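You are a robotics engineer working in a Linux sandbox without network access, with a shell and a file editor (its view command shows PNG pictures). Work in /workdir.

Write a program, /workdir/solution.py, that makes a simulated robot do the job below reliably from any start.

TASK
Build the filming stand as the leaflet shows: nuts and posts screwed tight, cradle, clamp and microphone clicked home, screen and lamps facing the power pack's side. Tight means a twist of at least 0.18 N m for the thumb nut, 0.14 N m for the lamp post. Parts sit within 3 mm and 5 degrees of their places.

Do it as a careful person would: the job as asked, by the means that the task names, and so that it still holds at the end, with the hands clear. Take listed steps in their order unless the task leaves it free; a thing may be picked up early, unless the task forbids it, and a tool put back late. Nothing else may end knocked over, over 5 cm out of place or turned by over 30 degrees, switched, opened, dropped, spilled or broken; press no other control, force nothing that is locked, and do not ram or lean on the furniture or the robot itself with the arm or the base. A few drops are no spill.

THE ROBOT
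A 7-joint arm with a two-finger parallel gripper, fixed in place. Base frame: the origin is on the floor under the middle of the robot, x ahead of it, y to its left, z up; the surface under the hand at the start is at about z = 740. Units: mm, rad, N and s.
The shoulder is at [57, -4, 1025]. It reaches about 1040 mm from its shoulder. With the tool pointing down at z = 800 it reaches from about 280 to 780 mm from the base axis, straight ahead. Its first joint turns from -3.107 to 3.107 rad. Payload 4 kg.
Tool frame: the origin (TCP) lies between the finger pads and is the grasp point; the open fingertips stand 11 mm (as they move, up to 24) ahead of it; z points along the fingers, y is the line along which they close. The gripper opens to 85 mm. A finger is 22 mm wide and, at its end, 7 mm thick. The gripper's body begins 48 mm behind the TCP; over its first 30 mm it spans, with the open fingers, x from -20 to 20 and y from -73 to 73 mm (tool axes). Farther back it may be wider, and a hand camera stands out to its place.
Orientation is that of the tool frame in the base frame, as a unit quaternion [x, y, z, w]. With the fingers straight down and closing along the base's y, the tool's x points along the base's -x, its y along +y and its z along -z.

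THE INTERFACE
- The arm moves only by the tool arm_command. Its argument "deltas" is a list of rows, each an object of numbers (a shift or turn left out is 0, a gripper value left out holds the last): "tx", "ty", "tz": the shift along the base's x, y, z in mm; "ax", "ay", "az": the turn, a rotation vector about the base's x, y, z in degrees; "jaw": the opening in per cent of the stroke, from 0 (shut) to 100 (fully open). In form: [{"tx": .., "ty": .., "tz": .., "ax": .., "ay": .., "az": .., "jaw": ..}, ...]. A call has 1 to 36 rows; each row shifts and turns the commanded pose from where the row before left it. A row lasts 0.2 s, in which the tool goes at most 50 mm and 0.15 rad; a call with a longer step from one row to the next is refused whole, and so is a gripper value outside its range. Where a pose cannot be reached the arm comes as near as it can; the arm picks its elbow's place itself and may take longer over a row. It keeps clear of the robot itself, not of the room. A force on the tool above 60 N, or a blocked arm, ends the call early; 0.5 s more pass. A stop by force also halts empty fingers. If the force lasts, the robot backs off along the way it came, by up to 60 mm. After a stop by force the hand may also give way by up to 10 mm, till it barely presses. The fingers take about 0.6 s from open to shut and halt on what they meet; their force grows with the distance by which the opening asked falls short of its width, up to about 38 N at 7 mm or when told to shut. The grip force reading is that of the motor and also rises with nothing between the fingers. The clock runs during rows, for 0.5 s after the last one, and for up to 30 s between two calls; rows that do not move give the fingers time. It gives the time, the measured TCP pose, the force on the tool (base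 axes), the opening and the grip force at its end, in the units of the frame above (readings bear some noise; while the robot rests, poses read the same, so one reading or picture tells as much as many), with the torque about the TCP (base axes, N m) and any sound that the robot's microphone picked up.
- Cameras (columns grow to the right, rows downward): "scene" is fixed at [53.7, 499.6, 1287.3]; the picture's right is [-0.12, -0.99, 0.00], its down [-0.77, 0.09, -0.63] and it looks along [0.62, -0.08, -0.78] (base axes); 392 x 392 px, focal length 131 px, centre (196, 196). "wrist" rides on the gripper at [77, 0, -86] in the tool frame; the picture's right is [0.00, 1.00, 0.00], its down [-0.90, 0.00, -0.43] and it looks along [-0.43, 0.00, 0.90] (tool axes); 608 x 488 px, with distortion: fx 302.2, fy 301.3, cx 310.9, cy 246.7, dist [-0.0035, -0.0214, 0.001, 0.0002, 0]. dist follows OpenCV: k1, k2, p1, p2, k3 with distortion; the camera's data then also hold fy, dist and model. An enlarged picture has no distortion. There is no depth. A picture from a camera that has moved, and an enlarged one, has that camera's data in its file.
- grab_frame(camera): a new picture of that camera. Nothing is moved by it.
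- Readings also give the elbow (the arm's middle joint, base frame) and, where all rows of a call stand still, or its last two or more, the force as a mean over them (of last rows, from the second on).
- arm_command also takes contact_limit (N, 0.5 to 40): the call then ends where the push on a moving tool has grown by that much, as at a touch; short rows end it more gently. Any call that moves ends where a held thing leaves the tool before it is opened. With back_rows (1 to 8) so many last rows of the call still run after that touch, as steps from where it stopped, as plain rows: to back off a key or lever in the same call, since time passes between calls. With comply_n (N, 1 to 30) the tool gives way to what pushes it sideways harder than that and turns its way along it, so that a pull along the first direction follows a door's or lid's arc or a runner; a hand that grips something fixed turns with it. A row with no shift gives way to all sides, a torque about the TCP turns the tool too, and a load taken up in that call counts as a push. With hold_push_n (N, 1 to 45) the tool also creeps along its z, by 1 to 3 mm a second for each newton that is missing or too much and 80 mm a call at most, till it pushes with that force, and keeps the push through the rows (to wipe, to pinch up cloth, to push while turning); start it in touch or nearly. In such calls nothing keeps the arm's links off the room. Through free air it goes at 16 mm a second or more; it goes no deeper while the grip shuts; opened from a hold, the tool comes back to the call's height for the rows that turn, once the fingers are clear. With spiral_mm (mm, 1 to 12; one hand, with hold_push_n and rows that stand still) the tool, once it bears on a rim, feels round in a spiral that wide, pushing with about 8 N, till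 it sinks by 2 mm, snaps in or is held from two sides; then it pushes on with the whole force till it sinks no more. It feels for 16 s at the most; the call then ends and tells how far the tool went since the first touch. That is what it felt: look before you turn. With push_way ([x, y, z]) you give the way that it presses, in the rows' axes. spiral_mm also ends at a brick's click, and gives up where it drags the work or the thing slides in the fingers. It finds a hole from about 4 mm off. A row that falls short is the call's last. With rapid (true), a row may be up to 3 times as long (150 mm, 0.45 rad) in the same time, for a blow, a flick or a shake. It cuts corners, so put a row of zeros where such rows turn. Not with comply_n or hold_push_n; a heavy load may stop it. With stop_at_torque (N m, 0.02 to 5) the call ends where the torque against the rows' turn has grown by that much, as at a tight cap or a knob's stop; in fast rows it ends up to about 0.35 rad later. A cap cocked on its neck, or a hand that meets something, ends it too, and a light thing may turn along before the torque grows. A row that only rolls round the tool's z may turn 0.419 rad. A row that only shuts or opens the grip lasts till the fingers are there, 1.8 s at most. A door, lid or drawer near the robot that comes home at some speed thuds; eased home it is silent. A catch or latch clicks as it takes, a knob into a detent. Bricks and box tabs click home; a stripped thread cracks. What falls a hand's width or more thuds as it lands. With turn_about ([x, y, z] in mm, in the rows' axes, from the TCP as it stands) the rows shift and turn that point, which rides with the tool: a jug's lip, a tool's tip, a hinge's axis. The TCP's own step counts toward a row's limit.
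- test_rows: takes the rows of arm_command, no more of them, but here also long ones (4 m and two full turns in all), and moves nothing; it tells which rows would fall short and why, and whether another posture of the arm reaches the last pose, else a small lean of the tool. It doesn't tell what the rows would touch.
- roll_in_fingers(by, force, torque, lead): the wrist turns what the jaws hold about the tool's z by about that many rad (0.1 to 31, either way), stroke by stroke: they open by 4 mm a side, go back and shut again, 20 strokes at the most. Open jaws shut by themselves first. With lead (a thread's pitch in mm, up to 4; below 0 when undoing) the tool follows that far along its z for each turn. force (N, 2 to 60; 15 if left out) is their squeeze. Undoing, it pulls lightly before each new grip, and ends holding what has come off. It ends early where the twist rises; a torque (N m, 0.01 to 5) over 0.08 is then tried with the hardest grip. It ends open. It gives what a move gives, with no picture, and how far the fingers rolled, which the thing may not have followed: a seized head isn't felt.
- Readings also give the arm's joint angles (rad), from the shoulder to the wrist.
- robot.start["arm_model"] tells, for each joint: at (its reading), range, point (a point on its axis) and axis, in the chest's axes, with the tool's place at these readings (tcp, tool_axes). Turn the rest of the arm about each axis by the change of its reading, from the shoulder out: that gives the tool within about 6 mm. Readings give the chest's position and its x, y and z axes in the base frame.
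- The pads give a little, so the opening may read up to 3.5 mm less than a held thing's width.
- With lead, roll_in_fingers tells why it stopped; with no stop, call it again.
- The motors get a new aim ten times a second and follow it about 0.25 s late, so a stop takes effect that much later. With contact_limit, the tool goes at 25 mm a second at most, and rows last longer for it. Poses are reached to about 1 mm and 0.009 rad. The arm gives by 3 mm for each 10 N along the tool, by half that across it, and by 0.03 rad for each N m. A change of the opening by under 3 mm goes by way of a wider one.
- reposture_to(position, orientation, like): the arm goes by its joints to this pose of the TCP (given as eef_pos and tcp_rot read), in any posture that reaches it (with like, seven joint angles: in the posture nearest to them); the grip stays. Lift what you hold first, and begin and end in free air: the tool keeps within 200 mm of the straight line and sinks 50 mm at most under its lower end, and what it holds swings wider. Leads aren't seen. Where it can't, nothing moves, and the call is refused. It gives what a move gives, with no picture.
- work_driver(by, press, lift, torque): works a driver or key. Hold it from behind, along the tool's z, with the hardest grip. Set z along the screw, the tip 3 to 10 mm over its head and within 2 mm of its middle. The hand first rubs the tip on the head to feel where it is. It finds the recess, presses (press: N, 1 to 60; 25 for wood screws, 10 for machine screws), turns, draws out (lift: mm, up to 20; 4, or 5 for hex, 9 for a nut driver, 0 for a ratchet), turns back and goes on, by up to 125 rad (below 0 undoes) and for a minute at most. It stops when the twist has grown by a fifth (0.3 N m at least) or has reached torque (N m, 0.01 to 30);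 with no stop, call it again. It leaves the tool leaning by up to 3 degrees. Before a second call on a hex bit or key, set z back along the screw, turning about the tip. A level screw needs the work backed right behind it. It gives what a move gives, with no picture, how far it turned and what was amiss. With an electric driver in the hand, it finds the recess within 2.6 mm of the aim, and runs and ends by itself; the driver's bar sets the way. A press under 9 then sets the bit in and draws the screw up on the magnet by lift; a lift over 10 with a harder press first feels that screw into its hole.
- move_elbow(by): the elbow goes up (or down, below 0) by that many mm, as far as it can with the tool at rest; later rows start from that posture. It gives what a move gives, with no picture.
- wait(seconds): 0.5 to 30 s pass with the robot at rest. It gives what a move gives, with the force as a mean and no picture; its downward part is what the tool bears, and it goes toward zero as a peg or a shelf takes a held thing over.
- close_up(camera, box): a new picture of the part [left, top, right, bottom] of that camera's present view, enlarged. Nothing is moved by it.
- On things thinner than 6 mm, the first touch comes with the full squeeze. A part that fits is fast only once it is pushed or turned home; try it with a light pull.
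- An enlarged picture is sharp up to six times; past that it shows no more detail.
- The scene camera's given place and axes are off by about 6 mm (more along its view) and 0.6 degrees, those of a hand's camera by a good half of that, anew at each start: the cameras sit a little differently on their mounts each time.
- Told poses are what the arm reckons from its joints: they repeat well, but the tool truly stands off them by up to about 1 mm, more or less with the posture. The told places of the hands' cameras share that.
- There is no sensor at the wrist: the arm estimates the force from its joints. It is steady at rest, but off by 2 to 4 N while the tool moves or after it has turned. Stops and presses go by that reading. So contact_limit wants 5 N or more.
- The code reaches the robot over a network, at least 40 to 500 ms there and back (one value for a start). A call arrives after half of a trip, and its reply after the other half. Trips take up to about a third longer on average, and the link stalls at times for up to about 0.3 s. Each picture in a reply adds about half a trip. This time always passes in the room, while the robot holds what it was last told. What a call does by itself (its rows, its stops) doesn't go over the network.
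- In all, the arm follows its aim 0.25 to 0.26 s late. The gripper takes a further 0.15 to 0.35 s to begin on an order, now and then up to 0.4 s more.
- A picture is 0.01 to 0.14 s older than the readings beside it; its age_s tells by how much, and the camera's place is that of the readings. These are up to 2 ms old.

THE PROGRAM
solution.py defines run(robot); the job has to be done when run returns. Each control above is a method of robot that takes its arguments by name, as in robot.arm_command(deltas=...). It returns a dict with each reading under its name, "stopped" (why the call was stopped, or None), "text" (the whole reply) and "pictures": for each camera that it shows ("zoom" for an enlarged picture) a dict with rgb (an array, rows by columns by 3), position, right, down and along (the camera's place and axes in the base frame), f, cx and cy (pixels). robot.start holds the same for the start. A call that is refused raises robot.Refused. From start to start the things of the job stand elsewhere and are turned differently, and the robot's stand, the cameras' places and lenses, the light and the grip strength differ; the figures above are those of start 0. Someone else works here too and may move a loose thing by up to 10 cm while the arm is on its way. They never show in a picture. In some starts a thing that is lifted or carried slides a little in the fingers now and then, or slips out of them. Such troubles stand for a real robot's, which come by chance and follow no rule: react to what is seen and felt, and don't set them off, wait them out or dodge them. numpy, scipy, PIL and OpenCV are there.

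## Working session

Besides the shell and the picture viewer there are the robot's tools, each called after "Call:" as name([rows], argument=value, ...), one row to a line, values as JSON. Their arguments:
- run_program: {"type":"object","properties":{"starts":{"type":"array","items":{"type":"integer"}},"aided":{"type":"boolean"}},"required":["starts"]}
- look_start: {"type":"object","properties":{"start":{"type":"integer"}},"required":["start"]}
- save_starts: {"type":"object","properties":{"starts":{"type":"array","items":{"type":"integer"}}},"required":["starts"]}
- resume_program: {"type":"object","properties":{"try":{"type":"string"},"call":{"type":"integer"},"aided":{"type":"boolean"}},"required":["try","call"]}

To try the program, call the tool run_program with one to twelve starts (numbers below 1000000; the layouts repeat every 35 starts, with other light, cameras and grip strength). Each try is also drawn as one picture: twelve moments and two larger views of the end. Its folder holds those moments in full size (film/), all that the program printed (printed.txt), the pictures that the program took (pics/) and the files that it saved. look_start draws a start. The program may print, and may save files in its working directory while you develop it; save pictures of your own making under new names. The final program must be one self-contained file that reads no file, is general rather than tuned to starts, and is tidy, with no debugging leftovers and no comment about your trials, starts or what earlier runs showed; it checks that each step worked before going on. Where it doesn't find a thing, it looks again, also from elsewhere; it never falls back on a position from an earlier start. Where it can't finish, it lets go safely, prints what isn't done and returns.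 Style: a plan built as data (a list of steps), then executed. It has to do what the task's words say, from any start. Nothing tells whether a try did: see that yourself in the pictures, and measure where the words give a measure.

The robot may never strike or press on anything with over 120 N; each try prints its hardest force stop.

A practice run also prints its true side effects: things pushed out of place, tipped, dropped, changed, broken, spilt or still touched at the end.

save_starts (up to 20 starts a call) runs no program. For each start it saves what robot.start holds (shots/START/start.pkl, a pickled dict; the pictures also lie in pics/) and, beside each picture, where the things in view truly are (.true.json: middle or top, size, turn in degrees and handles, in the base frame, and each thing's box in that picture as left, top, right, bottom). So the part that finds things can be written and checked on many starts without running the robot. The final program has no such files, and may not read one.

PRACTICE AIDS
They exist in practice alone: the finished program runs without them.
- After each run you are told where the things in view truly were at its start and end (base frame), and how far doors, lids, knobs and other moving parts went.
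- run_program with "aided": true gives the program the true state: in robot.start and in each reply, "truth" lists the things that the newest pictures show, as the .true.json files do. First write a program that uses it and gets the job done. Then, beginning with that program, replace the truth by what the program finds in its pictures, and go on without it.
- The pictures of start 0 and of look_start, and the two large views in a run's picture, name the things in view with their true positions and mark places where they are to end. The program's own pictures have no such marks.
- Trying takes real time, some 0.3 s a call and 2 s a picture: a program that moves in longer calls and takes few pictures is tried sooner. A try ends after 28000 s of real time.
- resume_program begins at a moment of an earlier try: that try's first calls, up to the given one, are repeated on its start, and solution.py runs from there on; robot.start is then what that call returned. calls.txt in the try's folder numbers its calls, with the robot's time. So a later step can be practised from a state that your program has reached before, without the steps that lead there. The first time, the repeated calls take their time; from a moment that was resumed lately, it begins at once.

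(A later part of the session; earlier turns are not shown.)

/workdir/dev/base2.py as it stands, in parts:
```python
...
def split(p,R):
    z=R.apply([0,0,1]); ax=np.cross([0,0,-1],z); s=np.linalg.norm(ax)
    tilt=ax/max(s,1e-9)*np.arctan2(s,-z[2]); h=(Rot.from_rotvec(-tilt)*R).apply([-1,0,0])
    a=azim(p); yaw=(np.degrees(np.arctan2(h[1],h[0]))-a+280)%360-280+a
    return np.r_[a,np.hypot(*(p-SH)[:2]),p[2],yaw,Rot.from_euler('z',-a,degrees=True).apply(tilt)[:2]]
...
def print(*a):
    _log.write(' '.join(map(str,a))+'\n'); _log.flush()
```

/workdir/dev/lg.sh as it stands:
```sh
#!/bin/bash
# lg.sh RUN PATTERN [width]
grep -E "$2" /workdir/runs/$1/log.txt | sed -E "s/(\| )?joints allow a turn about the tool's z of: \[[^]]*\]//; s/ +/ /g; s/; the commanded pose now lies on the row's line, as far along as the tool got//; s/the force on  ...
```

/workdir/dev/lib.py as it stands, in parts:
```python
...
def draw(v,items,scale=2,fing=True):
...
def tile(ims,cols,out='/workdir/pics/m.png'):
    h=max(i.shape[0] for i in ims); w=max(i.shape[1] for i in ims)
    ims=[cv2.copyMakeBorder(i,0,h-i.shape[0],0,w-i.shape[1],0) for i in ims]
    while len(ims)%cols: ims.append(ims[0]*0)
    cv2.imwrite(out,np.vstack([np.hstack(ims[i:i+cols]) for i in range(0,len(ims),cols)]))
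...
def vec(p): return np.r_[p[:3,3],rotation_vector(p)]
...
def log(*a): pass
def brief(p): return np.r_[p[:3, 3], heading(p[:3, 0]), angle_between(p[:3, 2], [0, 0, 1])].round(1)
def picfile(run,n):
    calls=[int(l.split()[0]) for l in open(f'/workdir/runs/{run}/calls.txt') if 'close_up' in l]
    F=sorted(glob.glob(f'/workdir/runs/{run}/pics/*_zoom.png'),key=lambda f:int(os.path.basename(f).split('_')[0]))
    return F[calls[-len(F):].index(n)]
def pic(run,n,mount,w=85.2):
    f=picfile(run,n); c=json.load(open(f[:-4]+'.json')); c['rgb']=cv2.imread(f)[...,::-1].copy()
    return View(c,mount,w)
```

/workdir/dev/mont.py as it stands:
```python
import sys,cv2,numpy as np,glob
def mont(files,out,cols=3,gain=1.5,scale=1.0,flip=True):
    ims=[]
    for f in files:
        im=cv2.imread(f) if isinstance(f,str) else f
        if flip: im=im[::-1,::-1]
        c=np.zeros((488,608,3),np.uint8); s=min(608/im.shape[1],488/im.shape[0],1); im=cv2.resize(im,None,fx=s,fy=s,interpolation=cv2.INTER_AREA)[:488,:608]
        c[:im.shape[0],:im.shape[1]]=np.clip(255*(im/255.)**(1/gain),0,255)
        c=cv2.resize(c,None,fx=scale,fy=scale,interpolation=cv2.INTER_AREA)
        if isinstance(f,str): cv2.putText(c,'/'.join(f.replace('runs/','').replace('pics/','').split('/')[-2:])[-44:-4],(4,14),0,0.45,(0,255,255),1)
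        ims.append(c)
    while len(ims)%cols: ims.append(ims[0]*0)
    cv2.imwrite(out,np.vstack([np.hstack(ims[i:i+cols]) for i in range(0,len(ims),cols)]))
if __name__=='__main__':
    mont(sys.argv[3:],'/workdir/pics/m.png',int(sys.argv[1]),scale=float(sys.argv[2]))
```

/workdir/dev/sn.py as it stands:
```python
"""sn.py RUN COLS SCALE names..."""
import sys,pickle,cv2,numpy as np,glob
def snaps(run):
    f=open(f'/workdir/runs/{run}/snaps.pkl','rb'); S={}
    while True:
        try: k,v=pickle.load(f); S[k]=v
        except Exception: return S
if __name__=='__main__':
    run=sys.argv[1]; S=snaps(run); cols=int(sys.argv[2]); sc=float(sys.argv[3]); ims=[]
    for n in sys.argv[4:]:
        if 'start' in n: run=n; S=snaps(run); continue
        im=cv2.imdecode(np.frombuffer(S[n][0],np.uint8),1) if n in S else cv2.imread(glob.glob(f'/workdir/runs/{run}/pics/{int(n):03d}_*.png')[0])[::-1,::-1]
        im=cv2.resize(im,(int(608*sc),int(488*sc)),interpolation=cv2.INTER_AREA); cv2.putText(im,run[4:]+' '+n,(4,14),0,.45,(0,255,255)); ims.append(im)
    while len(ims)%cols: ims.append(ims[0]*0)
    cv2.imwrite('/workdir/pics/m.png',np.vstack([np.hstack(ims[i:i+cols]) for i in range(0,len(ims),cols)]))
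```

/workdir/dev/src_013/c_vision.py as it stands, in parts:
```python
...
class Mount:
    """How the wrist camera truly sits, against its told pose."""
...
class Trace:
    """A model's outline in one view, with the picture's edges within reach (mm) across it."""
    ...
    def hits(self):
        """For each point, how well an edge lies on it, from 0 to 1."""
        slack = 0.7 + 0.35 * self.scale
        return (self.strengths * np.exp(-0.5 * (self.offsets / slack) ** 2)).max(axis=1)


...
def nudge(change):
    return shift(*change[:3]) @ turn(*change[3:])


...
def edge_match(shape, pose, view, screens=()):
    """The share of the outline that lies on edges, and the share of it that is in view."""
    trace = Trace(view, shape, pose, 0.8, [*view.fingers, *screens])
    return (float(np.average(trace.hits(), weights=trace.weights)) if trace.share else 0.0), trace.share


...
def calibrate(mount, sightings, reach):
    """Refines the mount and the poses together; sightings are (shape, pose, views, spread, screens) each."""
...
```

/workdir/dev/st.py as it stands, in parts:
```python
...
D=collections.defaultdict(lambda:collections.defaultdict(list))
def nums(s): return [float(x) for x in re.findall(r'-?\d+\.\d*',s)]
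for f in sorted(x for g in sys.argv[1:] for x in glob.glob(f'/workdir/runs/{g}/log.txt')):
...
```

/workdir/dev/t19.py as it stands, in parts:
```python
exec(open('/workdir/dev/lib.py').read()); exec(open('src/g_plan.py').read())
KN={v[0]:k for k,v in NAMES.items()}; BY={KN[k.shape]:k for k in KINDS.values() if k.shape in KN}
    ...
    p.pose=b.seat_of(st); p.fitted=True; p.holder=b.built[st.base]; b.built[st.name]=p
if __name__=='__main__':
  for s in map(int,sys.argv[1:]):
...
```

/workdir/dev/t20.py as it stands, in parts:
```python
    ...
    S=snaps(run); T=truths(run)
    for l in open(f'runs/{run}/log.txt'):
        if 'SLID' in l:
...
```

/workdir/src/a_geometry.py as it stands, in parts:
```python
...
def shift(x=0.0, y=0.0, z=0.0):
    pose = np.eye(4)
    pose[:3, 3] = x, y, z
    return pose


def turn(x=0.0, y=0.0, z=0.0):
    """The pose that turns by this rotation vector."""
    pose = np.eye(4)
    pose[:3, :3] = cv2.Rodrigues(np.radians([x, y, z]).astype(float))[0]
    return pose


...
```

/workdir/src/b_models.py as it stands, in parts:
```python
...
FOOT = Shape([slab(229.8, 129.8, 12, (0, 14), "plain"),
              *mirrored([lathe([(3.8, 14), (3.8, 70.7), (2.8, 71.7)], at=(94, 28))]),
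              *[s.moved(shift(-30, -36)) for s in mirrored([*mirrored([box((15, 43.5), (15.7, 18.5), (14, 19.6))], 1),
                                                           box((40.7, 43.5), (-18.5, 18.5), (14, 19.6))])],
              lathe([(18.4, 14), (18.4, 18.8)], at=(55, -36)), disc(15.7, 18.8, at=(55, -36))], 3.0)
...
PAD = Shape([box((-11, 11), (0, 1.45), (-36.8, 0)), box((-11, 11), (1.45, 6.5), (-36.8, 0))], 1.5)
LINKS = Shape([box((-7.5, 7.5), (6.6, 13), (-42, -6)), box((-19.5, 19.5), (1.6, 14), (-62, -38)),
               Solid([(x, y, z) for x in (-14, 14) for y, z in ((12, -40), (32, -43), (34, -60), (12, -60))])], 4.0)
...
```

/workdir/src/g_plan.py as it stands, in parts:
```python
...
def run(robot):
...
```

```bash
cd /workdir; for s in 36 40 44 60 66 69 48 64; do echo == $s; bash dev/lg.sh 014_start$s "TROUBLE|NOTE|GONE|SLID|spiral|blocked" 150 | head -22; done
```

```text
== 36
[52 111] NOTE arm_command stopped in row 12: the held thing left the tool; 
[52 111] TROUBLE the power pack has slipped out
[94 214] TROUBLE no power pack is to be seen
[132 326] TROUBLE no power pack is to be seen
[170 438] TROUBLE no power pack is to be seen
[208 551] TROUBLE no power pack is to be seen
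[246 665] TROUBLE no power pack is to be seen
[284 780] TROUBLE no power pack is to be seen
[322 896] TROUBLE no power pack is to be seen
== 40
[363 919] TROUBLE the lamp has moved
[371 939] GONE lamp
[427 1062] TROUBLE the filter has moved
[452 1127] spiral [ 3.49 -3.64 7.26 -0.06 -0.55 -0.81] F[0.0, 0.8, 0.2] T[-0.08, -0.15, -0.01] w2.5 g23.1  | the tool went since the first touch: [2.7
[453 1144] spiral [ 5.24 -10.73 1.69 -0.75 -1.91 -2. ] F[-0.3, 0.6, 0.0] T[-0.15, -0.38, -0.01] w2.5 g23.1  | the tool went since the first touch: [-0
[454 1146] NOTE arm_command heard: thud
[492 1230] spiral [ 2.68 -1.9 0.36 -0.23 0.13 0.58] F[-1.3, 1.0, 1.7] T[-0.27, -0.05, -0.05] w17.3 g28.9  | the tool went since the first touch: [2.6,
[499 1244] TROUBLE the clamp does not sit right
[523 1292] NOTE arm_command heard: pop
[524 1294] spiral [ 1.81 -1.83 0.12 -0.06 1.03 0.05] F[-1.3, -0.4, 1.4] T[-0.21, 0.09, 0.17] w17.3 g28.7  | the tool went since the first touch: [0.7,
[575 1387] GONE lamp
[587 1456] TROUBLE the lamp has moved
[601 1503] TROUBLE the lamp has moved
[617 1552] TROUBLE the lamp has moved
== 44
[58 134] spiral [ 0.34 -0.19 0.41 0.84 -1.3 -0.08] F[-0.3, 1.0, -1.4] T[0.06, -0.19, 0.15] w30.1 g23.9  | the tool went since the first touch: [-0.9, 
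[110 241] spiral [-0.05 0.39 -0.59 -0.72 0.05 0.82] F[1.5, -0.9, -0.3] T[0.02, 0.15, 0.01] w30.1 g24.0  | the tool went since the first touch: [-0.7, 
== 60
[55 120] hold SLID [ 0.53 -0.06 2.2 0. 0.89 -0.01] 0.58 0.85 v55a
[109 212] spiral [-0.82 1.25 -0.2 0.01 0.14 0.15] F[-0.8, -0.4, -0.7] T[0.1, 0.18, 0.05] w30.0 g30.3  | the tool went since the first touch: [-0.9, 1.
[430 1058] TROUBLE the filter has moved
[465 1135] TROUBLE the filter has moved
[490 1202] spiral [-0.32 -0.29 6.38 0.2 -0.4 0.64] F[1.7, -2.5, 8.0] T[0.23, -0.17, -0.1] w22.1 g30.6  | the tool went since the first touch: [-1.0, -
[491 1219] spiral [-4.8 -2.39 3.85 -0.32 -0.76 4.61] F[3.9, -7.6, 5.4] T[0.16, -0.46, -0.17] w22.1 g31.4  | the tool went since the first touch: [-4.0
== 66
[54 117] hold SLID [-0.15 0.01 2.7 -0.02 -0.01 0.08] 0.60 0.86 v54a
[59 141] spiral [-0.01 0.12 0.39 0.46 -1.23 0.94] F[-1.9, -6.0, 7.0] T[-0.09, -0.02, -0.38] w30.0 g38.5  | the tool went since the first touch: [-1.1,
[89 191] hold SLID [-1.54 0. 5.18 -0. -0.73 -0.01] 0.40 0.60 v89a
[94 206] spiral [ 1.87 0.37 10.35 -0.24 0.63 0.35] F[0.0, -1.6, 0.8] T[0.1, 0.04, -0.13] w20.4 g38.8  | the tool went since the first touch: [1.3, 0.6
[95 223] spiral [ 1.7 -0.6 10.61 0.14 -0.32 -0.61] F[-1.1, 7.1, 7.7] T[0.2, -0.54, -0.01] w20.4 g38.4  | the tool went since the first touch: [-1.1, -
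[117 274] spiral [-0.35 0.23 -0.63 0.97 -0.4 -0.98] F[1.2, -0.7, -0.3] T[0.12, -0.13, -0.03] w30.0 g39.2  | the tool went since the first touch: [-0.9
[135 302] spiral [-1.35 0.12 6.5 -0.02 0.3 -0.18] F[-0.6, -2.4, -1.7] T[0.37, -0.15, 0.21] w26.0 g38.7  | the tool went since the first touch: [-1.3, 
[194 472] spiral [-0.87 0.04 6.79 0.09 0.32 0.17] F[-1.4, -0.8, -0.6] T[-0.01, -0.13, -0.04] w26.0 g38.7  | the tool went since the first touch: [-0.4
[352 895] NOTE arm_command stopped in row 2: the held thing left the tool; 
[352 895] TROUBLE the lamp has slipped out
[368 933] TROUBLE the lamp can't be grasped where it is
[380 964] TROUBLE the lamp can't be grasped where it is
[392 996] TROUBLE the lamp can't be grasped where it is
[404 1027] TROUBLE the lamp can't be grasped where it is
[416 1058] TROUBLE the lamp can't be grasped where it is
[428 1090] TROUBLE the lamp can't be grasped where it is
[440 1122] TROUBLE the lamp can't be grasped where it is
== 69
[176 451] spiral [-0.25 0.23 7.41 0.1 0.37 -0.11] F[1.7, -0.4, 0.4] T[0.07, 0.47, 0.12] w26.1 g25.5  | the tool went since the first touch: [-0.6, -0.
== 48
[53 119] hold SLID [-0.54 -0.02 4.16 -0. 0.46 -0.04] 0.55 0.86 v53a
== 64
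[41 117] spiral [-0.76 -1.42 4.2 -0.14 -0.64 -0.86] F[6.3, 4.9, 8.9] T[-0.36, 0.14, -0.07] w29.6 g32.5  | the tool went since the first touch: [-1.0, 
[42 134] spiral [1.48 0.19 4.3 0.08 0.95 2.61] F[-0.3, 1.8, 4.8] T[-0.29, 0.11, -0.1] w29.6 g32.9  | the tool went since the first touch: [3.3, 1.6, 0
[42 134] TROUBLE the remote did not go in
[55 163] spiral [ 1.25 -1.94 4.61 0.69 -0.52 1.45] F[0.6, 1.7, -0.6] T[-0.22, 0.05, -0.14] w29.2 g32.7  | the tool went since the first touch: [1.7, -
[56 180] spiral [ 0.49 -1.83 4.21 0.34 -0.59 3.53] F[-0.4, -3.7, 5.7] T[0.14, 0.02, -0.01] w29.2 g33.3  | the tool went since the first touch: [-0.8, 
[56 180] TROUBLE the remote did not go in
[69 210] spiral [ 0.35 -2.13 5.04 0.53 -0.84 1.82] F[-0.1, 0.1, -2.4] T[0.18, 0.21, 0.11] w29.2 g32.6  | the tool went since the first touch: [-0.5, -
[70 227] spiral [ 1.11 -1.94 4.54 -0.01 0.15 5.74] F[-1.4, -4.7, 4.4] T[0.41, 0.11, 0.02] w29.2 g33.1  | the tool went since the first touch: [0.8, 0.
[70 227] TROUBLE the remote did not go in
[78 240] hold SLID [-1.1 0.02 5.49 0.01 -0.05 -0. ] 0.16 0.90 v78a
[96 279] spiral [-2.63 -0.26 4.04 -0.47 -1.11 0.04] F[0.0, -1.0, 0.7] T[0.08, -0.02, 0.0] w28.8 g33.3  | the tool went since the first touch: [-2.7, 0
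[97 296] spiral [ 1.34 -2.12 3.64 0.29 -1.44 4.55] F[2.6, 3.3, 5.5] T[-0.12, 0.07, -0.2] w28.8 g32.8  | the tool went since the first touch: [3.7, -2.
[97 296] TROUBLE the remote did not go in
[110 326] spiral [-1.96 -1.96 3.75 -0.34 -1.01 1.67] F[0.4, -0.4, -1.8] T[0.18, 0.05, -0.06] w28.8 g32.7  | the tool went since the first touch: [-2.8
[111 344] spiral [-2.46 -1.21 3.87 -0.51 -2.26 6.04] F[13.5, 0.8, 5.5] T[0.15, -0.12, 0.04] w28.8 g32.7  | the tool went since the first touch: [-1.1,
[111 344] TROUBLE the remote did not go in
[126 376] spiral [-1.83 -1.94 3.73 -0.38 -1.35 1.43] F[0.6, -0.7, 1.9] T[0.17, 0.34, 0.06] w28.8 g32.9  | the tool went since the first touch: [-2.4, 
[127 393] spiral [-2.53 -1.03 3.74 -0.63 -2.25 5.57] F[7.4, -4.5, 7.3] T[0.31, 0.03, -0.08] w28.8 g33.2  | the tool went since the first touch: [-1.0,
[127 393] TROUBLE the remote did not go in
[155 446] spiral [ 0.33 -2. 4.09 0.76 -0.46 1.54] F[-1.1, 0.2, 0.8] T[0.18, -0.18, -0.18] w28.8 g32.6  | the tool went since the first touch: [-0.4, -
[156 464] spiral [ 1.22 -1.61 3.69 0.62 0.26 5.8 ] F[0.3, 0.8, 5.3] T[0.08, -0.02, -0.01] w28.8 g32.8  | the tool went since the first touch: [1.0, 0.
[156 464] TROUBLE the remote did not go in
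```

```bash
cd /workdir && bash dev/lg.sh 014_start64 "." 330 | grep -v "picture:" | sed -n '5,8p;/STEP remote/,+22p' | cut -c1-330; python3 dev/sn.py 014_start64 3 0.7 v30a v32a v36a v36b v38a v38b
```

```text
[8 18] travel [ 471.2 -109.9 930. -115. 180. ] rows 1 14 None 
[10 18] mount [ 0.18 -4.33 13.14 0.13 -0.12 0.14] foot [ 471.6 -111.2 732.9 -90.1 0. ] 0.83 [0.6, 0.61, 0.68, 0.67]
[11 23] travel [ 362.1 248.9 1032.9 -120.5 180. ] rows 1 11 None 
[13 26] travel [ 361.8 8.9 1032.9 -158.3 180. ] rows 1 8 None 
[26 42] STEP remote
[27 77] travel [ 350.7 -212.3 910.4 163.9 180. ] rows 1 17 None 
[28 77] measure power pack 1 [-0.19 0.21 -0. -0. -0. 0.07] 0.84 [0.84 1. ] v28a
[28 77] measure lamp post 1 [-0.52 -0.28 -0. 0. -0. -1.05] 0.87 [0.87 1. ] v28b
[28 77] measure remote 1 [-0.59 -0.11 -0. -0. -0. 0. ] 0.88 [0.88 1. ] v28c
[28 77] grasp cost 0.12 ((0, 0, 11), 30, 50, array([ -36.21, 359.54, -260.63, -187.26, 0. , 0. ]), array([ 0. , 0. , 18.5]))
[29 83] travel [ 350.1 -212.4 806.4 -43.5 180. ] rows 1 21 None 
[30 83] measure remote 1 [-0.61 0.89 0. -0. -0. 0. ] 0.91 [0.91 1. ] v30a
[30 83] measure remote 2 [ 0.39 -0.51 1.01 -0. -0. 0. ] 0.86 [0.89 1. ] v30b
[32 87] measure remote 1 [ 0.05 -0.08 -0. -0. -0. -0. ] 0.84 [0.84 1. ] v32a
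[32 87] measure remote 3 [-0.09 0.12 -0.18 -0. -0. 0. ] 0.86 [0.85 1. ] v32b
[33 89] shut [ 0.15 -0.14 -0.53 0.17 0.43 -0.11] F[0.5, -1.0, 0.3] T[0.14, -0.1, -0.13] w29.6 g32.7  
[34 90] lifted True F[-0.7, 0.0, 0.2] T[-0.05, -0.11, -0.14] w29.6 g33.3 
[35 93] travel [ 435.6 -166.2 838.8 -15.1 179.6] rows 3 5 None 
[36 93] hold [-0.59 0.02 1.1 0. 0.71 0. ] 0.78 0.87 v36a
[36 93] measure foot 1 [-0.16 -0.02 0. 0. 0. 0.04] 0.82 [0.82 0.36] v36b
[38 96] hold [-0.42 0.02 0.94 -0. 0.72 -0. ] 0.80 0.87 v38a
[38 96] measure foot 2 [-0.01 0.02 0. -0. 0. 0.03] 0.79 [0.69 0.16] v38b
[40 100] lowered True [-0.02 -0.3 3.99 0.06 0.03 0.08] F[-1.2, 0.4, 0.2] T[-0.23, 0.04, -0.03] w29.6 g32.4 | stopped in row 8: force
[41 117] spiral [-0.76 -1.42 4.2 -0.14 -0.64 -0.86] F[6.3, 4.9, 8.9] T[-0.36, 0.14, -0.07] w29.6 g32.5  | the tool went since the first touch: [-1.0, -1.3, 0.0]
[42 134] spiral [1.48 0.19 4.3 0.08 0.95 2.61] F[-0.3, 1.8, 4.8] T[-0.29, 0.11, -0.1] w29.6 g32.9  | the tool went since the first touch: [3.3, 1.6, 0.0]
[42 134] TROUBLE the remote did not go in
[44 136] lifted True F[-0.8, -0.8, -1.0] T[0.09, 0.05, -0.03] w29.6 g32.7 
```

```bash
cd /workdir && for r in runs/013* runs/014*; do echo -n "${r#runs/} "; bash dev/lg.sh ${r#runs/} "^\[[0-9 ]*\] mount" 200; done; sed -n 1,12p runs/014_start64/calls.txt | tr '\n' ';'; ls runs/014_start64/pics | head -24 | tr '\n' ' '
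```

```text
013_start1 [10 17] mount [-0.93 -2.07 2.43 0.08 0.06 0.02] foot [482.3 396.4 739.6 -45. 0. ] 0.85 [0.84, 0.75, 0.83, 0.83]
013_start19 [11 20] mount [ 1.63 -1.58 -0.04 -0.05 0.11 0.3 ] foot [471.1 40.5 739.4 -90.1 0. ] 0.84 [0.81, 0.74, 0.83, 0.84]
013_start3 [10 19] mount [ 0.57 -0.46 -5.29 0.3 0.1 -0.06] foot [340.4 468.1 739.5 -45. 0. ] 0.84 [0.82, 0.79, 0.85, 0.85]
013_start32 [10 15] mount [ 0.28 0.2 1.67 -0.18 -0.03 -0.05] foot [484. 326.9 739.5 -45. 0. ] 0.83 [0.82, 0.81, 0.85, 0.85]
014_start36 [10 16] mount [-0.32 2.68 5.73 0.31 -0.08 -0.38] foot [483.1 397.9 739.3 -44.8 0. ] 0.84 [0.86, 0.76, 0.77, 0.83]
014_start40 [10 16] mount [ 0.35 -2.12 -5.62 -0.33 0.3 0.38] foot [374.8 361.6 739.4 -45. 0. ] 0.84 [0.75, 0.8, 0.82, 0.82]
014_start44 [10 16] mount [-2.46 -0.91 5.9 -0.04 0.1 -0.05] foot [446.9 363.8 739.1 -44.9 0. ] 0.83 [0.74, 0.71, 0.73, 0.76]
014_start48 [10 16] mount [ 0.87 2.4 -0. -0.14 -0.14 0.36] foot [412.4 397.3 739.4 -44.9 0. ] 0.84 [0.75, 0.76, 0.75, 0.8]
014_start60 [10 16] mount [-1.99 -5.57 -0.92 0.24 -0.2 -0.05] foot [413.4 467.9 739.2 -45.1 0. ] 0.79 [0.75, 0.7, 0.79, 0.82]
014_start64 [10 18] mount [ 0.18 -4.33 13.14 0.13 -0.12 0.14] foot [ 471.6 -111.2 732.9 -90.1 0. ] 0.83 [0.6, 0.61, 0.68, 0.67]
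014_start66 [11 22] mount [-2.15 0.01 -3.77 0.16 0.09 0.04] foot [624. 38.7 739.2 -90. 0. ] 0.84 [0.75, 0.75, 0.77, 0.82]
014_start69 [10 19] mount [ 0.71 -4.98 -0.92 -0.07 -0.29 -0.01] foot [377.2 433.6 739.2 -45.1 0. ] 0.81 [0.72, 0.69, 0.77, 0.85]
1 3.5 s arm_command;2 3.7 s close_up;3 8.9 s arm_command;4 9.1 s close_up;5 9.5 s close_up;6 13.4 s arm_command;7 13.6 s close_up;8 17.5 s arm_command;9 17.7 s close_up;10 18.1 s close_up;11 22.6 s arm_command;12 22.8 s close_up;000_scene.json 000_scene.png 000_wrist.json 000_wrist.png 002_zoom.json 002_zoom.png 005_zoom.json 005_zoom.png 006_zoom.json 006_zoom.png 008_zoom.json 008_zoom.png 011_zoom.json 011_zoom.png 012_zoom.json 012_zoom.png 015_zoom.json 015_zoom.png 017_zoom.json 017_zoom.png 020_zoom.json 020_zoom.png 022_zoom.json 022_zoom.png 
```

```bash
cd /workdir && cat > dev/t23.py <<'E'
exec(open('/workdir/dev/lib.py').read())
import re
def setup(run):
    l=[x for x in open(f'runs/{run}/log.txt') if '] mount' in x][0]; n=int(l[1:].split()[0]); v=[float(x) for x in re.findall(r'-?\d+\.\d*',l)]
    m=Mount(); views=[pic(run,k,m) for k in (n-6,n-3,n-1)]; pv=[pic(run,k,m) for k in (n-5,n)]
    S=[(PAD,pose,[w],(.1,.1,.2,0,0,0),[(LINKS,p) for _,p in w.fingers]) for w in pv for _,pose in w.fingers]
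    return m,views,pv,S,shift(v[6],v[7],740)@turn(z=v[9]),nudge(np.array(v[:6]))
def padhits(S): return np.array([Trace(s[2][0],PAD,s[1],.8,s[4]).hits().mean() for s in S])
if __name__=='__main__':
    m,views,pv,S,f0,m0=setup(sys.argv[1]); ims=[]
    m.pose=m0; ims.append(draw(pv[0],[(PAD,p) for _,p in pv[0].fingers],1,False))
    for z in (-8,0,8):
      for y in (-5,0,5):
        m.pose=shift(0,y,z); f=f0; t0=time.time()
        for reach in (8,2): f=calibrate(m,[(FOOT,f,views,(8,8,3,0,0,3),())]+S,reach)[0]
        print(y,z,vec(m.pose),brief(f),np.mean([edge_match(FOOT,f,v)[0] for v in views]).round(2),padhits(S),round(time.time()-t0,1))
        if (y,z)==(-5,8): ims.append(draw(pv[0],[(PAD,p) for _,p in pv[0].fingers],1,False))
    tile(ims,2)
E
OMP_NUM_THREADS=1 python3 dev/t23.py 014_start64
```

```text
-5 -8 [ 0.19 -1.72  7.87  0.15 -0.12  0.15] [ 471.6 -111.2  738.8  -90.1    0. ] 0.83 [0.73 0.77 0.77 0.76] 0.9
0 -8 [ 0.18 -1.72  7.87  0.15 -0.12  0.15] [ 471.6 -111.2  738.8  -90.1    0. ] 0.83 [0.73 0.77 0.77 0.77] 1.0
5 -8 [ 0.29  3.8  -3.92  0.13 -0.15  0.19] [ 471.5 -111.2  751.9  -90.1    0. ] 0.82 [0.3  0.39 0.35 0.33] 0.8
-5 0 [ 0.2  -4.28 13.25  0.15 -0.13  0.15] [ 471.6 -111.2  732.8  -90.1    0. ] 0.83 [0.6  0.61 0.68 0.67] 0.8
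0 0 [ 0.18 -1.72  7.87  0.15 -0.12  0.15] [ 471.6 -111.2  738.8  -90.1    0. ] 0.83 [0.73 0.77 0.78 0.77] 1.0
5 0 [ 0.18 -1.72  7.87  0.15 -0.12  0.15] [ 471.6 -111.2  738.8  -90.1    0. ] 0.83 [0.73 0.77 0.78 0.77] 0.7
-5 8 [ 0.2  -4.28 13.24  0.15 -0.13  0.15] [ 471.6 -111.2  732.8  -90.1    0. ] 0.82 [0.6  0.61 0.68 0.67] 0.9
0 8 [ 0.21 -4.28 13.24  0.15 -0.13  0.15] [ 471.6 -111.2  732.8  -90.1    0. ] 0.83 [0.6  0.61 0.68 0.67] 1.0
5 8 [ 0.2  -4.28 13.24  0.15 -0.13  0.15] [ 471.6 -111.2  732.8  -90.1    0. ] 0.82 [0.6  0.61 0.68 0.67] 1.0
```

View /workdir/pics/m.png

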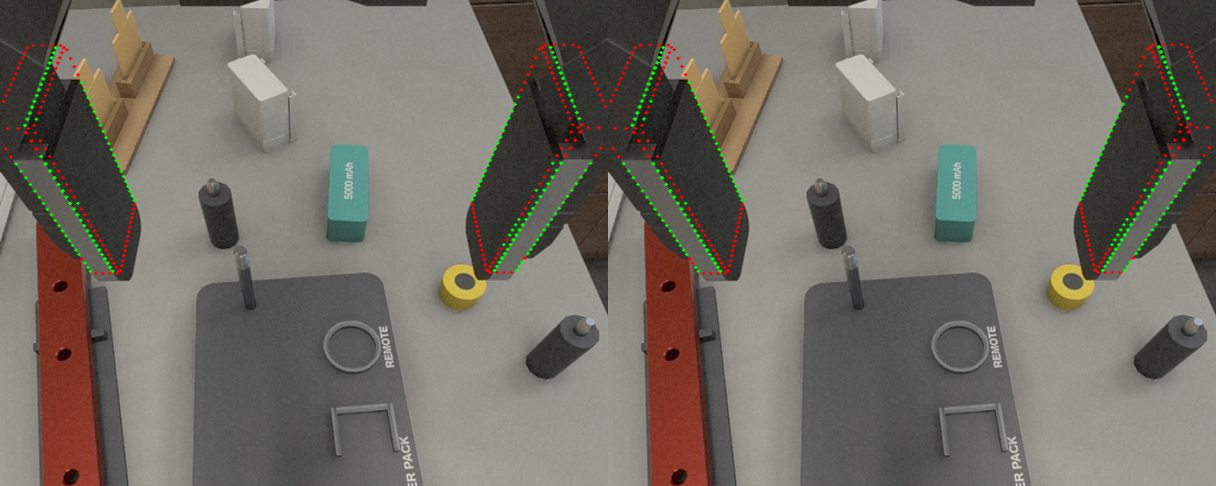

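```bash
cd /workdir && bash dev/lg.sh 014_start66 "^\[3(5|6)[0-9] " 200 | grep -v "picture:" | cut -c1-230| sed -n '3,30p'; echo; bash dev/lg.sh 014_start36 "^\[(5[1-9]|60) " 300 | grep -v "picture:"; cat > dev/pp.py <<'E'
"""pp.py COLS SCALE run n n run n ... : the program's pictures by call number"""
exec(open('/workdir/dev/lib.py').read())
cols=int(sys.argv[1]); sc=float(sys.argv[2]); ims=[]
for a in sys.argv[3:]:
    if 'start' in a: run=a; continue
    im=cv2.imread(picfile(run,int(a)))[::-1,::-1]; im=np.clip(255*(im/255.)**(1/1.4),0,255).astype(np.uint8)
    im=cv2.resize(im,(int(608*sc),int(488*sc)),interpolation=cv2.INTER_AREA); cv2.putText(im,run[4:]+' '+a,(4,14),0,.45,(0,255,255)); ims.append(im)
tile(ims,cols)
E
python3 dev/pp.py 2 1 014_start36 56 58
```

```text
[352 895] NOTE arm_command stopped in row 2: the held thing left the tool; 
[352 895] travel [ 652.5 186.1 928. -180. 179.4] rows 5 25 stopped in row 2: the held thing left the tool;  F[1.6, 0.5, 1.1] T[-0.07, 0.14, 0.03] w0.0 g30.8 | stopped in row 2: the held thing left the
[352 895] TROUBLE the lamp has slipped out
[355 901] travel [ 573.8 -278. 1029.2 31.6 180. ] rows 1 6 None 
[357 905] travel [ 573.8 -278. 1029.2 -88.4 180. ] rows 1 17 None 
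[358 905] found lamp 0.68 [ 537.5 -145.6 739.2 -142.3 0. ]
[359 913] travel [ 623.7 38.8 1035.1 63.9 180. ] rows 1 21 None 
[361 918] travel [ 623.7 38.8 1035.1 -56.1 180. ] rows 1 17 None 
[362 918] measure foot 2 [ 0.63 -0.53 0. 0. 0. -0.12] 0.78 [0.77 0.59] v362a
[363 920] travel [ 535.3 -142.4 933.2 -76.7 180. ] rows 1 7 None 
[364 920] measure lamp 1 [-0.25 0.98 0. 0. 0. 0.2 ] 0.87 [0.87 0.38] v364a
[365 927] travel [ 535.3 -142.4 848.2 123.3 180. ] rows 1 27 None 
[367 933] travel [ 535.3 -142.4 848.2 -56.7 180. ] rows 1 25 None 
[368 933] measure lamp 3 [ 0.06 0.34 0.58 0.24 -0.12 -0.07] 0.75 [0.71 0.99] v368a
[368 933] front lamp [0.45, 0.25] [ 537.4 -144.7 739.8 -142.2 0.3]
[368 933] grasp cost inf None
[368 933] grasp cost inf None
[368 933] grasp cost inf None
[368 933] grasp cost inf None
[368 933] grasp cost inf None
[368 933] grasp cost inf None
[368 933] grasp cost inf None
[368 933] grasp cost inf None
[368 933] grasp cost inf None
[368 933] grasp cost inf None
[368 933] TROUBLE the lamp can't be grasped where it is

[51 108] lifted True F[1.2, 0.9, -1.6] T[-0.19, 0.07, -0.16] w29.9 g33.1 
[52 111] NOTE arm_command stopped in row 12: the held thing left the tool; 
[52 111] travel [436.1 393.4 847. 135.3 179.8] rows 4 13 stopped in row 12: the held thing left the tool;  F[-0.3, 1.2, -2.2] T[0.03, -0.14, -0.1] w0.0 g23.1 | stopped in row 12: the held thing left the tool;  [519.1 331.4 871.3 102.9 179.8]
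[52 111] TROUBLE the power pack has slipped out
[55 116] travel [ 521.4 329.3 1029.3 95.5 180. ] rows 1 4 None 
[57 121] travel [ 521.4 329.3 1029.3 -24.5 180. ] rows 1 17 None 
[58 121] scan for power pack [(0.26, array([530.8, 265.8, 793.2, 179.3, 90. ])), (0.25, array([ 554.7, 267.1, 793.2, -177. , 90. ])), (0.25, array([532.8, 261.5, 779.2, 62.9, 90. ])), (0.25, array([ 546.2, 265.7, 793.2, -169.7, 90. ]))]
[59 138] travel [ 482.7 397.8 1035.2 103.3 180. ] rows 1 18 None 
```

View /workdir/pics/m.png

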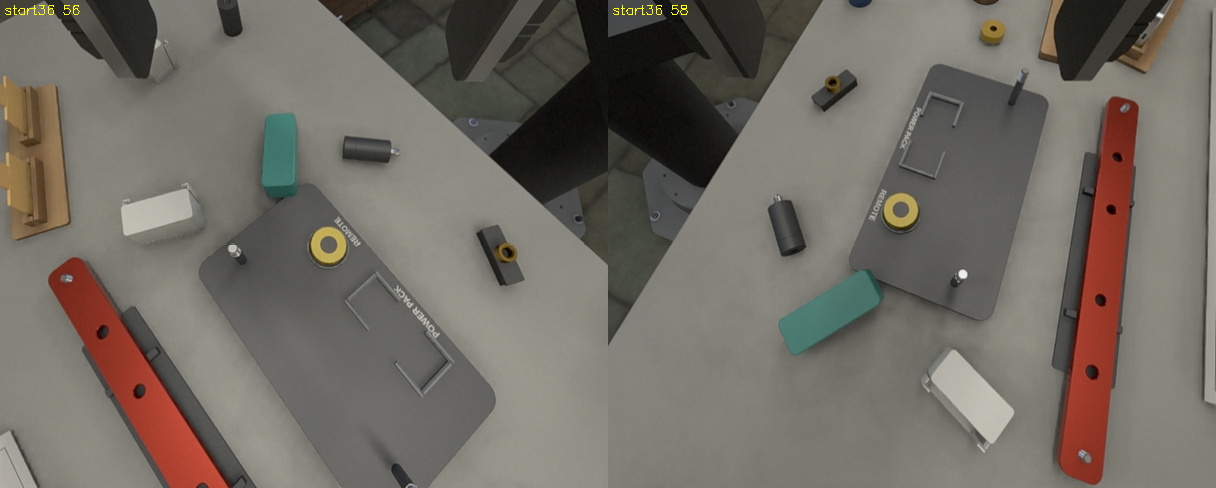

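```bash
cd /workdir && bash dev/lg.sh 014_start40 "^\[(36[1-3]|37[1-6]|42[5-7]|44[3-9]|45[0-9]) " 200 | grep -v "picture:\|travel" | cut -c1-170; echo; bash dev/lg.sh 014_start60 "^\[(42[89]|430|46[3-5]|48[2-9]|49[0-7]) " 300 | grep -v "picture:\|travel"| cut -c1-170
```

```text
[361 911] measure lamp 3 [-0.27 -0.51 -0.43 -1. 0.64 0.23] 0.27 [0.03 1. ] v361a
[361 911] front lamp [0.03, 0.03] [624.9 165.1 739.4 -46.9 0. ]
[361 911] grasp cost 2.56 ((0, 0, 36), 56, 76, array([ 16.31, 588.46, -239.47, -333.49, 0. , 0. ]), array([ 0. , 0. , 18.5]))
[363 919] measure lamp 1 [ 2.7 4.4 0. -0. 0. 0.45] 0.12 [0.12 1. ] v363a
[363 919] TROUBLE the lamp has moved
[371 939] measure lamp 1 [-0.15 -0.13 0. 0. -0. -0.39] 0.00 [0. 1.] v371a
[371 939] GONE lamp
[375 948] found lamp 0.67 [701.2 161.4 739.4 -45.4 0. ]
[425 1058] measure filter 1 [-2.16 0.03 -0. 0. -0. 1.71] 0.65 [0.65 0.83] v425a
[425 1058] measure filter 4 [ 0.04 1.6 -0.49 -0. 0. -2.46] 0.40 [0.37 0.74] v425b
[427 1062] measure filter 1 [-5.23 -0.02 0. -0. -0. 2.94] 0.66 [0.66 0.74] v427a
[427 1062] TROUBLE the filter has moved
[443 1100] measure filter 1 [ 1.27 -1.83 -0. 0. -0. 6.97] 0.65 [0.65 0.77] v443a
[443 1100] measure filter 5 [-0.04 0.57 -1.91 -0. -0. -3.79] 0.41 [0.49 0.76] v443b
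[444 1102] shut [ 1.09 -0.11 2.75 1.39 0.09 -2.72] F[-0.4, 0.2, 0.2] T[-0.01, -0.29, 0.16] w2.5 g23.0  
[445 1104] lifted True F[-0.7, 0.1, -0.4] T[0.14, -0.04, -0.04] w2.5 g23.5 
[447 1107] hold [ 1.94 -0.02 0.57 -0. 2.45 0.04] 0.74 0.74 v447a
[447 1107] measure lamp 1 [-0.8 0.21 0. -0. 0. -0.5 ] 0.83 [0.83 0.4 ] v447b
[449 1109] hold [ 1.12 -0.02 2.28 -0.01 1.4 0.03] 0.74 0.73 v449a
[449 1109] measure lamp 2 [ 0.16 0.09 0. -0. 0. -0.14] 0.80 [0.79 0.54] v449b
[451 1114] lowered True [ 0.73 -0.21 15.3 -0.03 -0.12 -0.09] F[0.1, 0.0, 0.7] T[-0.11, -0.1, -0.12] w2.5 g23.3 | stopped in row 14: force
[452 1127] spiral [ 3.49 -3.64 7.26 -0.06 -0.55 -0.81] F[0.0, 0.8, 0.2] T[-0.08, -0.15, -0.01] w2.5 g23.1  | the tool went since the first touch: [2.7, -3.0, -7.6] | stop
[453 1144] spiral [ 5.24 -10.73 1.69 -0.75 -1.91 -2. ] F[-0.3, 0.6, 0.0] T[-0.15, -0.38, -0.01] w2.5 g23.1  | the tool went since the first touch: [-0.2, -6.4, -5.8] | st
[454 1146] NOTE arm_command heard: thud
[456 1148] measure filter 1 [-1.47 0.06 -0. 0. -0. 0.46] 0.54 [0.54 0.75] v456a
[456 1148] check right filter 0.54 [-1.47 0.06 -0. ] -0.19 0.00
[456 1148] SAVED 456 real 1878 cpu 120
[456 1148] STEP phone
[458 1153] measure phone 1 [-0.55 0.73 0. -0. 0. -0.09] 0.67 [0.67 0.77] v458a

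[428 1055] measure filter 1 [ 2.72 -0.86 0. -0. 0. 0.29] 0.86 [0.86 0.76] v428a
[428 1055] measure filter 4 [-0.07 2.08 -1.94 0. -0. 0.42] 0.62 [0.61 0.75] v428b
[430 1058] measure filter 1 [ 3.14 2.64 -0. -0. 0. -0.4 ] 0.42 [0.42 0.62] v430a
[430 1058] TROUBLE the filter has moved
[463 1132] measure filter 3 [-1.1 0.27 -2.25 1.93 0.9 8.02] 0.52 [0.59 1. ] v463a
[463 1132] grasp cost 93.73 ((0, 0, 49), 21.6, 41.6, array([ 36.7 , 831.51, -218.99, -189.58, -6.01, -49.67]), array([ 0., 0., 33.]))
[465 1135] measure filter 1 [-3.26 -1.43 0. -0. -0. -7.45] 0.83 [0.83 0.74] v465a
[465 1135] TROUBLE the filter has moved
[482 1172] shut [ 0.7 -0.46 -1.78 -2.25 0.37 1.71] F[0.0, -1.6, 1.2] T[0.22, 0.21, 0.21] w22.1 g30.7  
[483 1174] lifted True F[-0.3, 0.3, -1.0] T[-0.05, -0.29, -0.11] w22.1 g30.9 
[485 1177] hold [-0.16 0. -0.25 -0. -0.28 0.02] 0.76 0.77 v485a
[485 1177] measure lamp 1 [ 1.19 1.27 0. 0. -0. -0.56] 0.62 [0.62 0.31] v485b
[487 1180] hold [-0.15 0.01 -0.19 -0. -0.23 0.01] 0.78 0.78 v487a
[487 1180] measure lamp 2 [-0.4 0.42 0. -0. 0. -0.14] 0.59 [0.64 0.24] v487b
[489 1185] lowered True [ 0.7 -0.02 7.1 0.21 -0.02 0.03] F[1.0, -1.7, -1.4] T[0.28, -0.01, 0.14] w22.1 g30.6 | stopped in row 18: force
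[490 1202] spiral [-0.32 -0.29 6.38 0.2 -0.4 0.64] F[1.7, -2.5, 8.0] T[0.23, -0.17, -0.1] w22.1 g30.6  | the tool went since the first touch: [-1.0, -0.4, -0.6]
[491 1219] spiral [-4.8 -2.39 3.85 -0.32 -0.76 4.61] F[3.9, -7.6, 5.4] T[0.16, -0.46, -0.17] w22.1 g31.4  | the tool went since the first touch: [-4.0, -2.5, -2.4]
```

```bash
cd /workdir && bash dev/lg.sh 014_start40 "^\[(41[89]|42[0-4]) " 200 | grep -v "picture:" | cut -c1-170; python3 dev/sn.py 014_start40 3 0.75 v423a v425a v427a v447a v449b v456a 014_start60 v428a v430a v463a v465a v487b v487a
```

```text
[418 1039] travel [678.3 303.9 943.8 106.2 175. ] rows 1 12 None 
[419 1039] measure filter 1 [-4.39 6.53 -0. 0. -0. 0.67] 0.69 [0.69 0.84] v419a
[420 1047] travel [ 680.6 313.7 859.2 -133.1 175. ] rows 1 32 None 
[422 1053] travel [680.6 313.7 859.2 46.9 175. ] rows 1 25 None 
[423 1053] measure filter 3 [-3.02 0.82 -4.91 -0.54 0.34 -2.68] 0.41 [0.21 0.77] v423a
[423 1053] grasp cost 2.25 ((0, 0, 52), 2.3, 22.3, array([ 27.01, 701.13, -213.44, -249.81, -0.22, 0.59]), array([ 0., 0., 33.]))
[424 1058] travel [684.9 318.8 853.6 -42.8 179.4] rows 1 13 None 
```

View /workdir/pics/m.png

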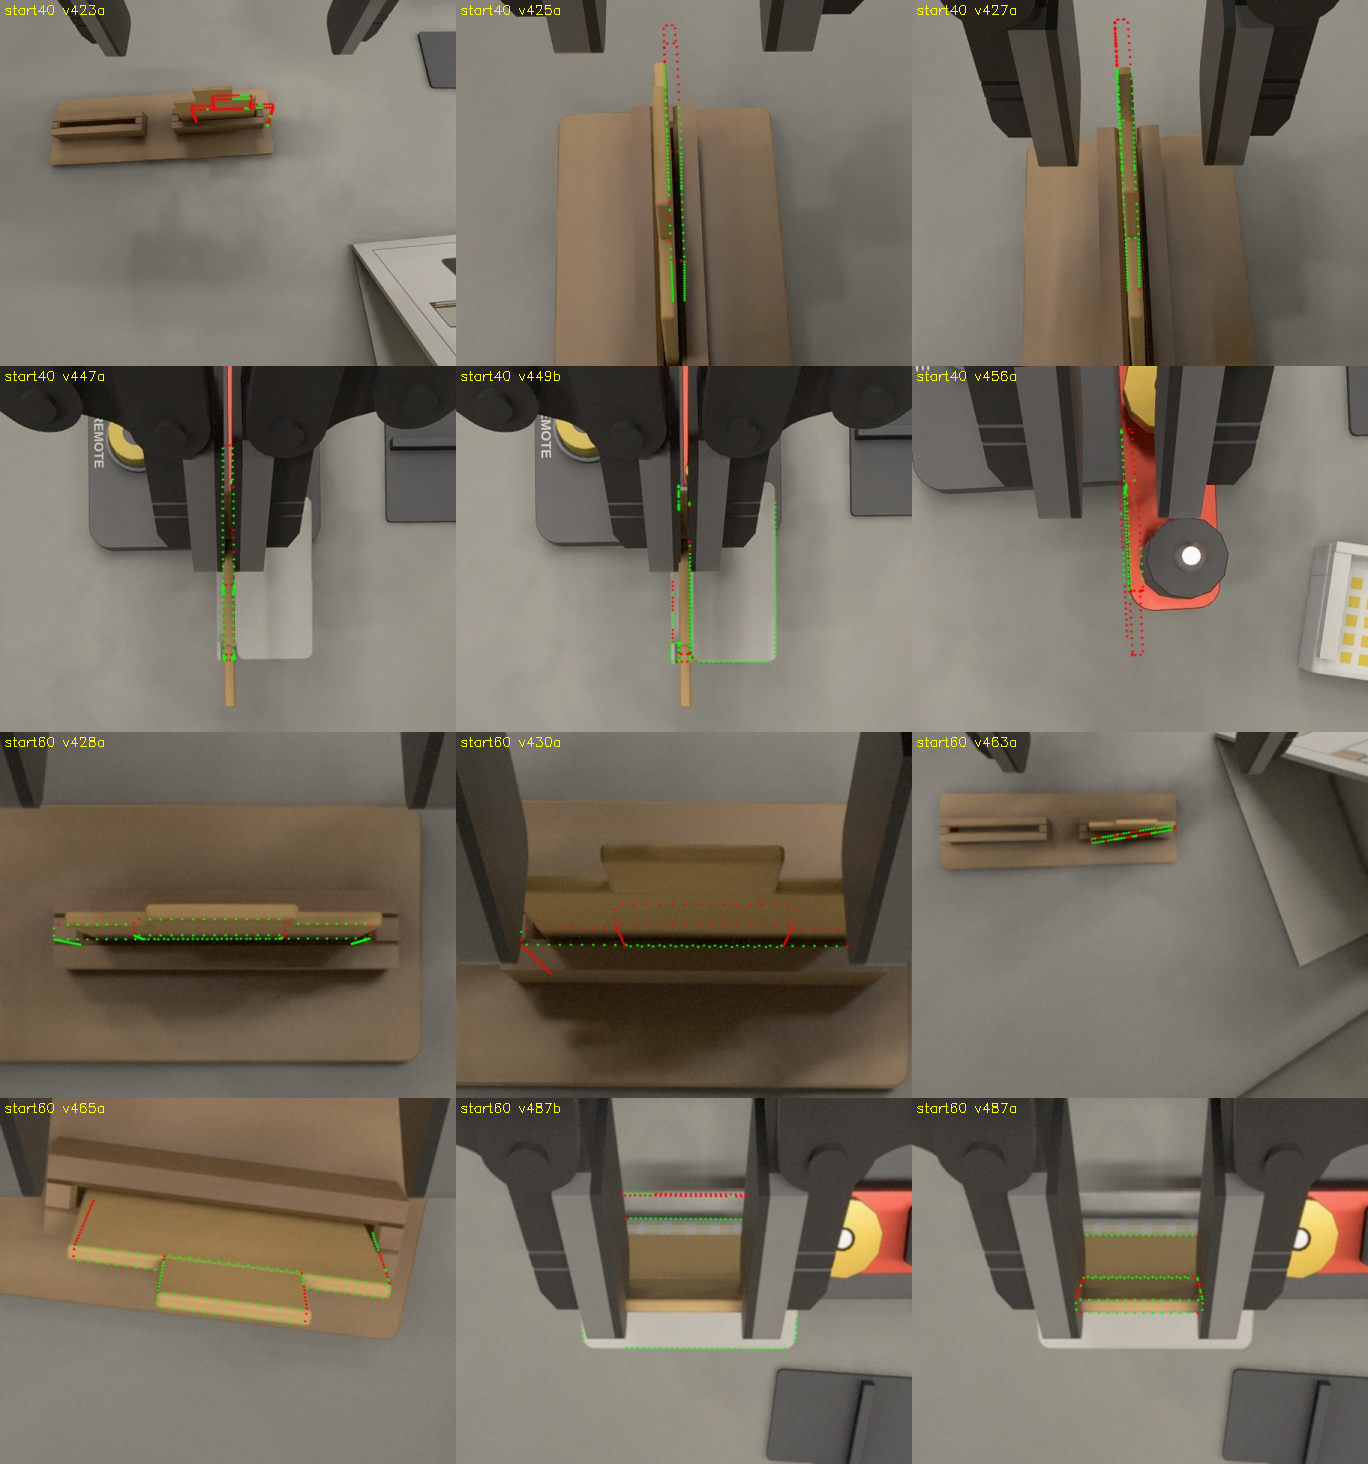

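```bash
cd /workdir && bash dev/lg.sh 014_start40 "^\[(47[0-7]|48[6-9]|49[0-9]) " 200 | grep -v "picture:\|travel" | cut -c1-130; cat dev/t20.py; python3 dev/t20.py 014_start60 014_start66 014_start48 014_start64 013_start3 2>&1 | tail -30 | cut -c1-200
```

```text
[470 1184] hold [ 1.46 -0.01 -3.66 -0.01 1.87 0.02] 0.81 0.90 v470a
[470 1184] measure cradle 1 [-0.23 -0.28 0. -0. 0. -0.19] 0.79 [0.79 0.7 ] v470b
[472 1186] hold [ 1.46 -0.03 -4.63 -0.01 1.73 -0.01] 0.83 0.93 v472a
[472 1186] measure cradle 2 [-0.02 0.08 0. -0. -0. -0.12] 0.79 [0.76 0.62] v472b
[474 1192] lowered False [ 0.28 0.35 -1.04 0.31 0.16 -0.11] F[0.5, -1.4, 4.8] T[0.27, 0.07, 0.04] w8.3 g28.9 
[477 1197] measure phone 1 [ 0.92 -0.52 0. -0. 0. -0.4 ] 0.86 [0.86 0.86] v477a
[477 1197] check phone 0.86 [ 0.92 -0.52 0. ] -0.61 0.00
[477 1197] SAVED 477 real 1938 cpu 122
[477 1197] STEP clamp
[487 1217] hold [-0.21 -0.02 0.21 0.01 -0.04 -0.07] 0.78 0.78 v487a
[487 1217] measure cradle 1 [-0.08 -0.08 -0. 0. 0. 0.01] 0.96 [0.96 0.08] v487b
[489 1220] hold [-0.11 0.04 0.06 0. -0.02 0.02] 0.79 0.80 v489a
[489 1220] measure cradle 2 [-1.86 2.02 -0. 0. 0. 0.02] 0.94 [0.94 0.08] v489b
[491 1225] lowered True [ 0.31 0.61 0.27 0.11 -0.25 -0.04] F[-0.5, 0.1, 1.0] T[0.06, -0.13, -0.18] w17.3 g29.0 | stopped in row 12
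[492 1230] spiral [ 2.68 -1.9 0.36 -0.23 0.13 0.58] F[-1.3, 1.0, 1.7] T[-0.27, -0.05, -0.05] w17.3 g28.9  | the tool went since th
[495 1234] measure clamp 1 [ 2.27 -2.6 0. -0. -0. 0.49] 0.87 [0.87 0.98] v495a
[495 1234] check clamp 0.87 [ 2.27 -2.6 0. ] 0.32 0.00
[499 1244] measure foot 2 [-0.49 -0.09 0. 0. -0. 0.02] 0.79 [0.85 0.5 ] v499a
[499 1244] measure clamp 2 [ 2.42 -2.6 0.59 -0.29 0.9 0.45] 0.62 [0.63 1. ] v499b
[499 1244] check clamp 0.62 [ 2.42 -2.6 0.59] 0.28 0.94
[499 1244] TROUBLE the clamp does not sit right
exec(open('/workdir/dev/lib.py').read())
import re
from sn import snaps
def truths(run):
    f=open(f'runs/{run}/truth.pkl','rb'); T={}
    while True:
        try: k,v=pickle.load(f); T[k]=v
        except Exception: return T
KN={v[0]:k for k,v in NAMES.items()}
if __name__=='__main__':
  for run in sys.argv[1:]:
    S=snaps(run); T=truths(run)
    for l in open(f'runs/{run}/log.txt'):
        if 'SLID' in l:
            n=l.split()[-1]; c=int(n[1:-1]); k=KINDS[S[n][4][0]]; mid=carry(S[n][1],k.shape.middle)
            t=min([t for t in T[c] if t['name']==KN[k.shape]],key=lambda t:length(t['centre']-mid),default=None)
            print(re.sub(' +',' ',l.strip()),k.name, t and (t['centre']-mid)@S[n][3][:3,:3])
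  print(t)
[55 120] hold SLID [ 0.53 -0.06 2.2 0. 0.89 -0.01] 0.58 0.85 v55a power pack [ 0.9  -0.99  0.16]
[54 117] hold SLID [-0.15 0.01 2.7 -0.02 -0.01 0.08] 0.60 0.86 v54a power pack [ 0.79 -1.31 -0.31]
[89 191] hold SLID [-1.54 0. 5.18 -0. -0.73 -0.01] 0.40 0.60 v89a spacer [-8.13 -0.62  6.4 ]
[53 119] hold SLID [-0.54 -0.02 4.16 -0. 0.46 -0.04] 0.55 0.86 v53a power pack [ 1.09 -1.03  0.12]
[78 240] hold SLID [-1.1 0.02 5.49 0.01 -0.05 -0. ] 0.16 0.90 v78a remote [ 0.13 -1.2  -7.66]
[249 656] hold SLID [-1.86 -0.09 5.74 0.05 -1.01 -0.02] 0.40 0.74 v249a lamp post [ 0.94 -0.85 -2.14]
[360 983] hold SLID [-0.63 -0.05 4.19 0.02 0.66 -0.01] 0.24 0.76 v360a lamp [ 0.03  0.55 -1.15]
{'name': 'video lamp', 'centre': [462.0, 379.0, 901.0], 'size': [56.0, 34.0, 48.0], 'yaw': -45.0, 'tilt': 1, 'foot_top_z': [877.0, 925.0]}
```

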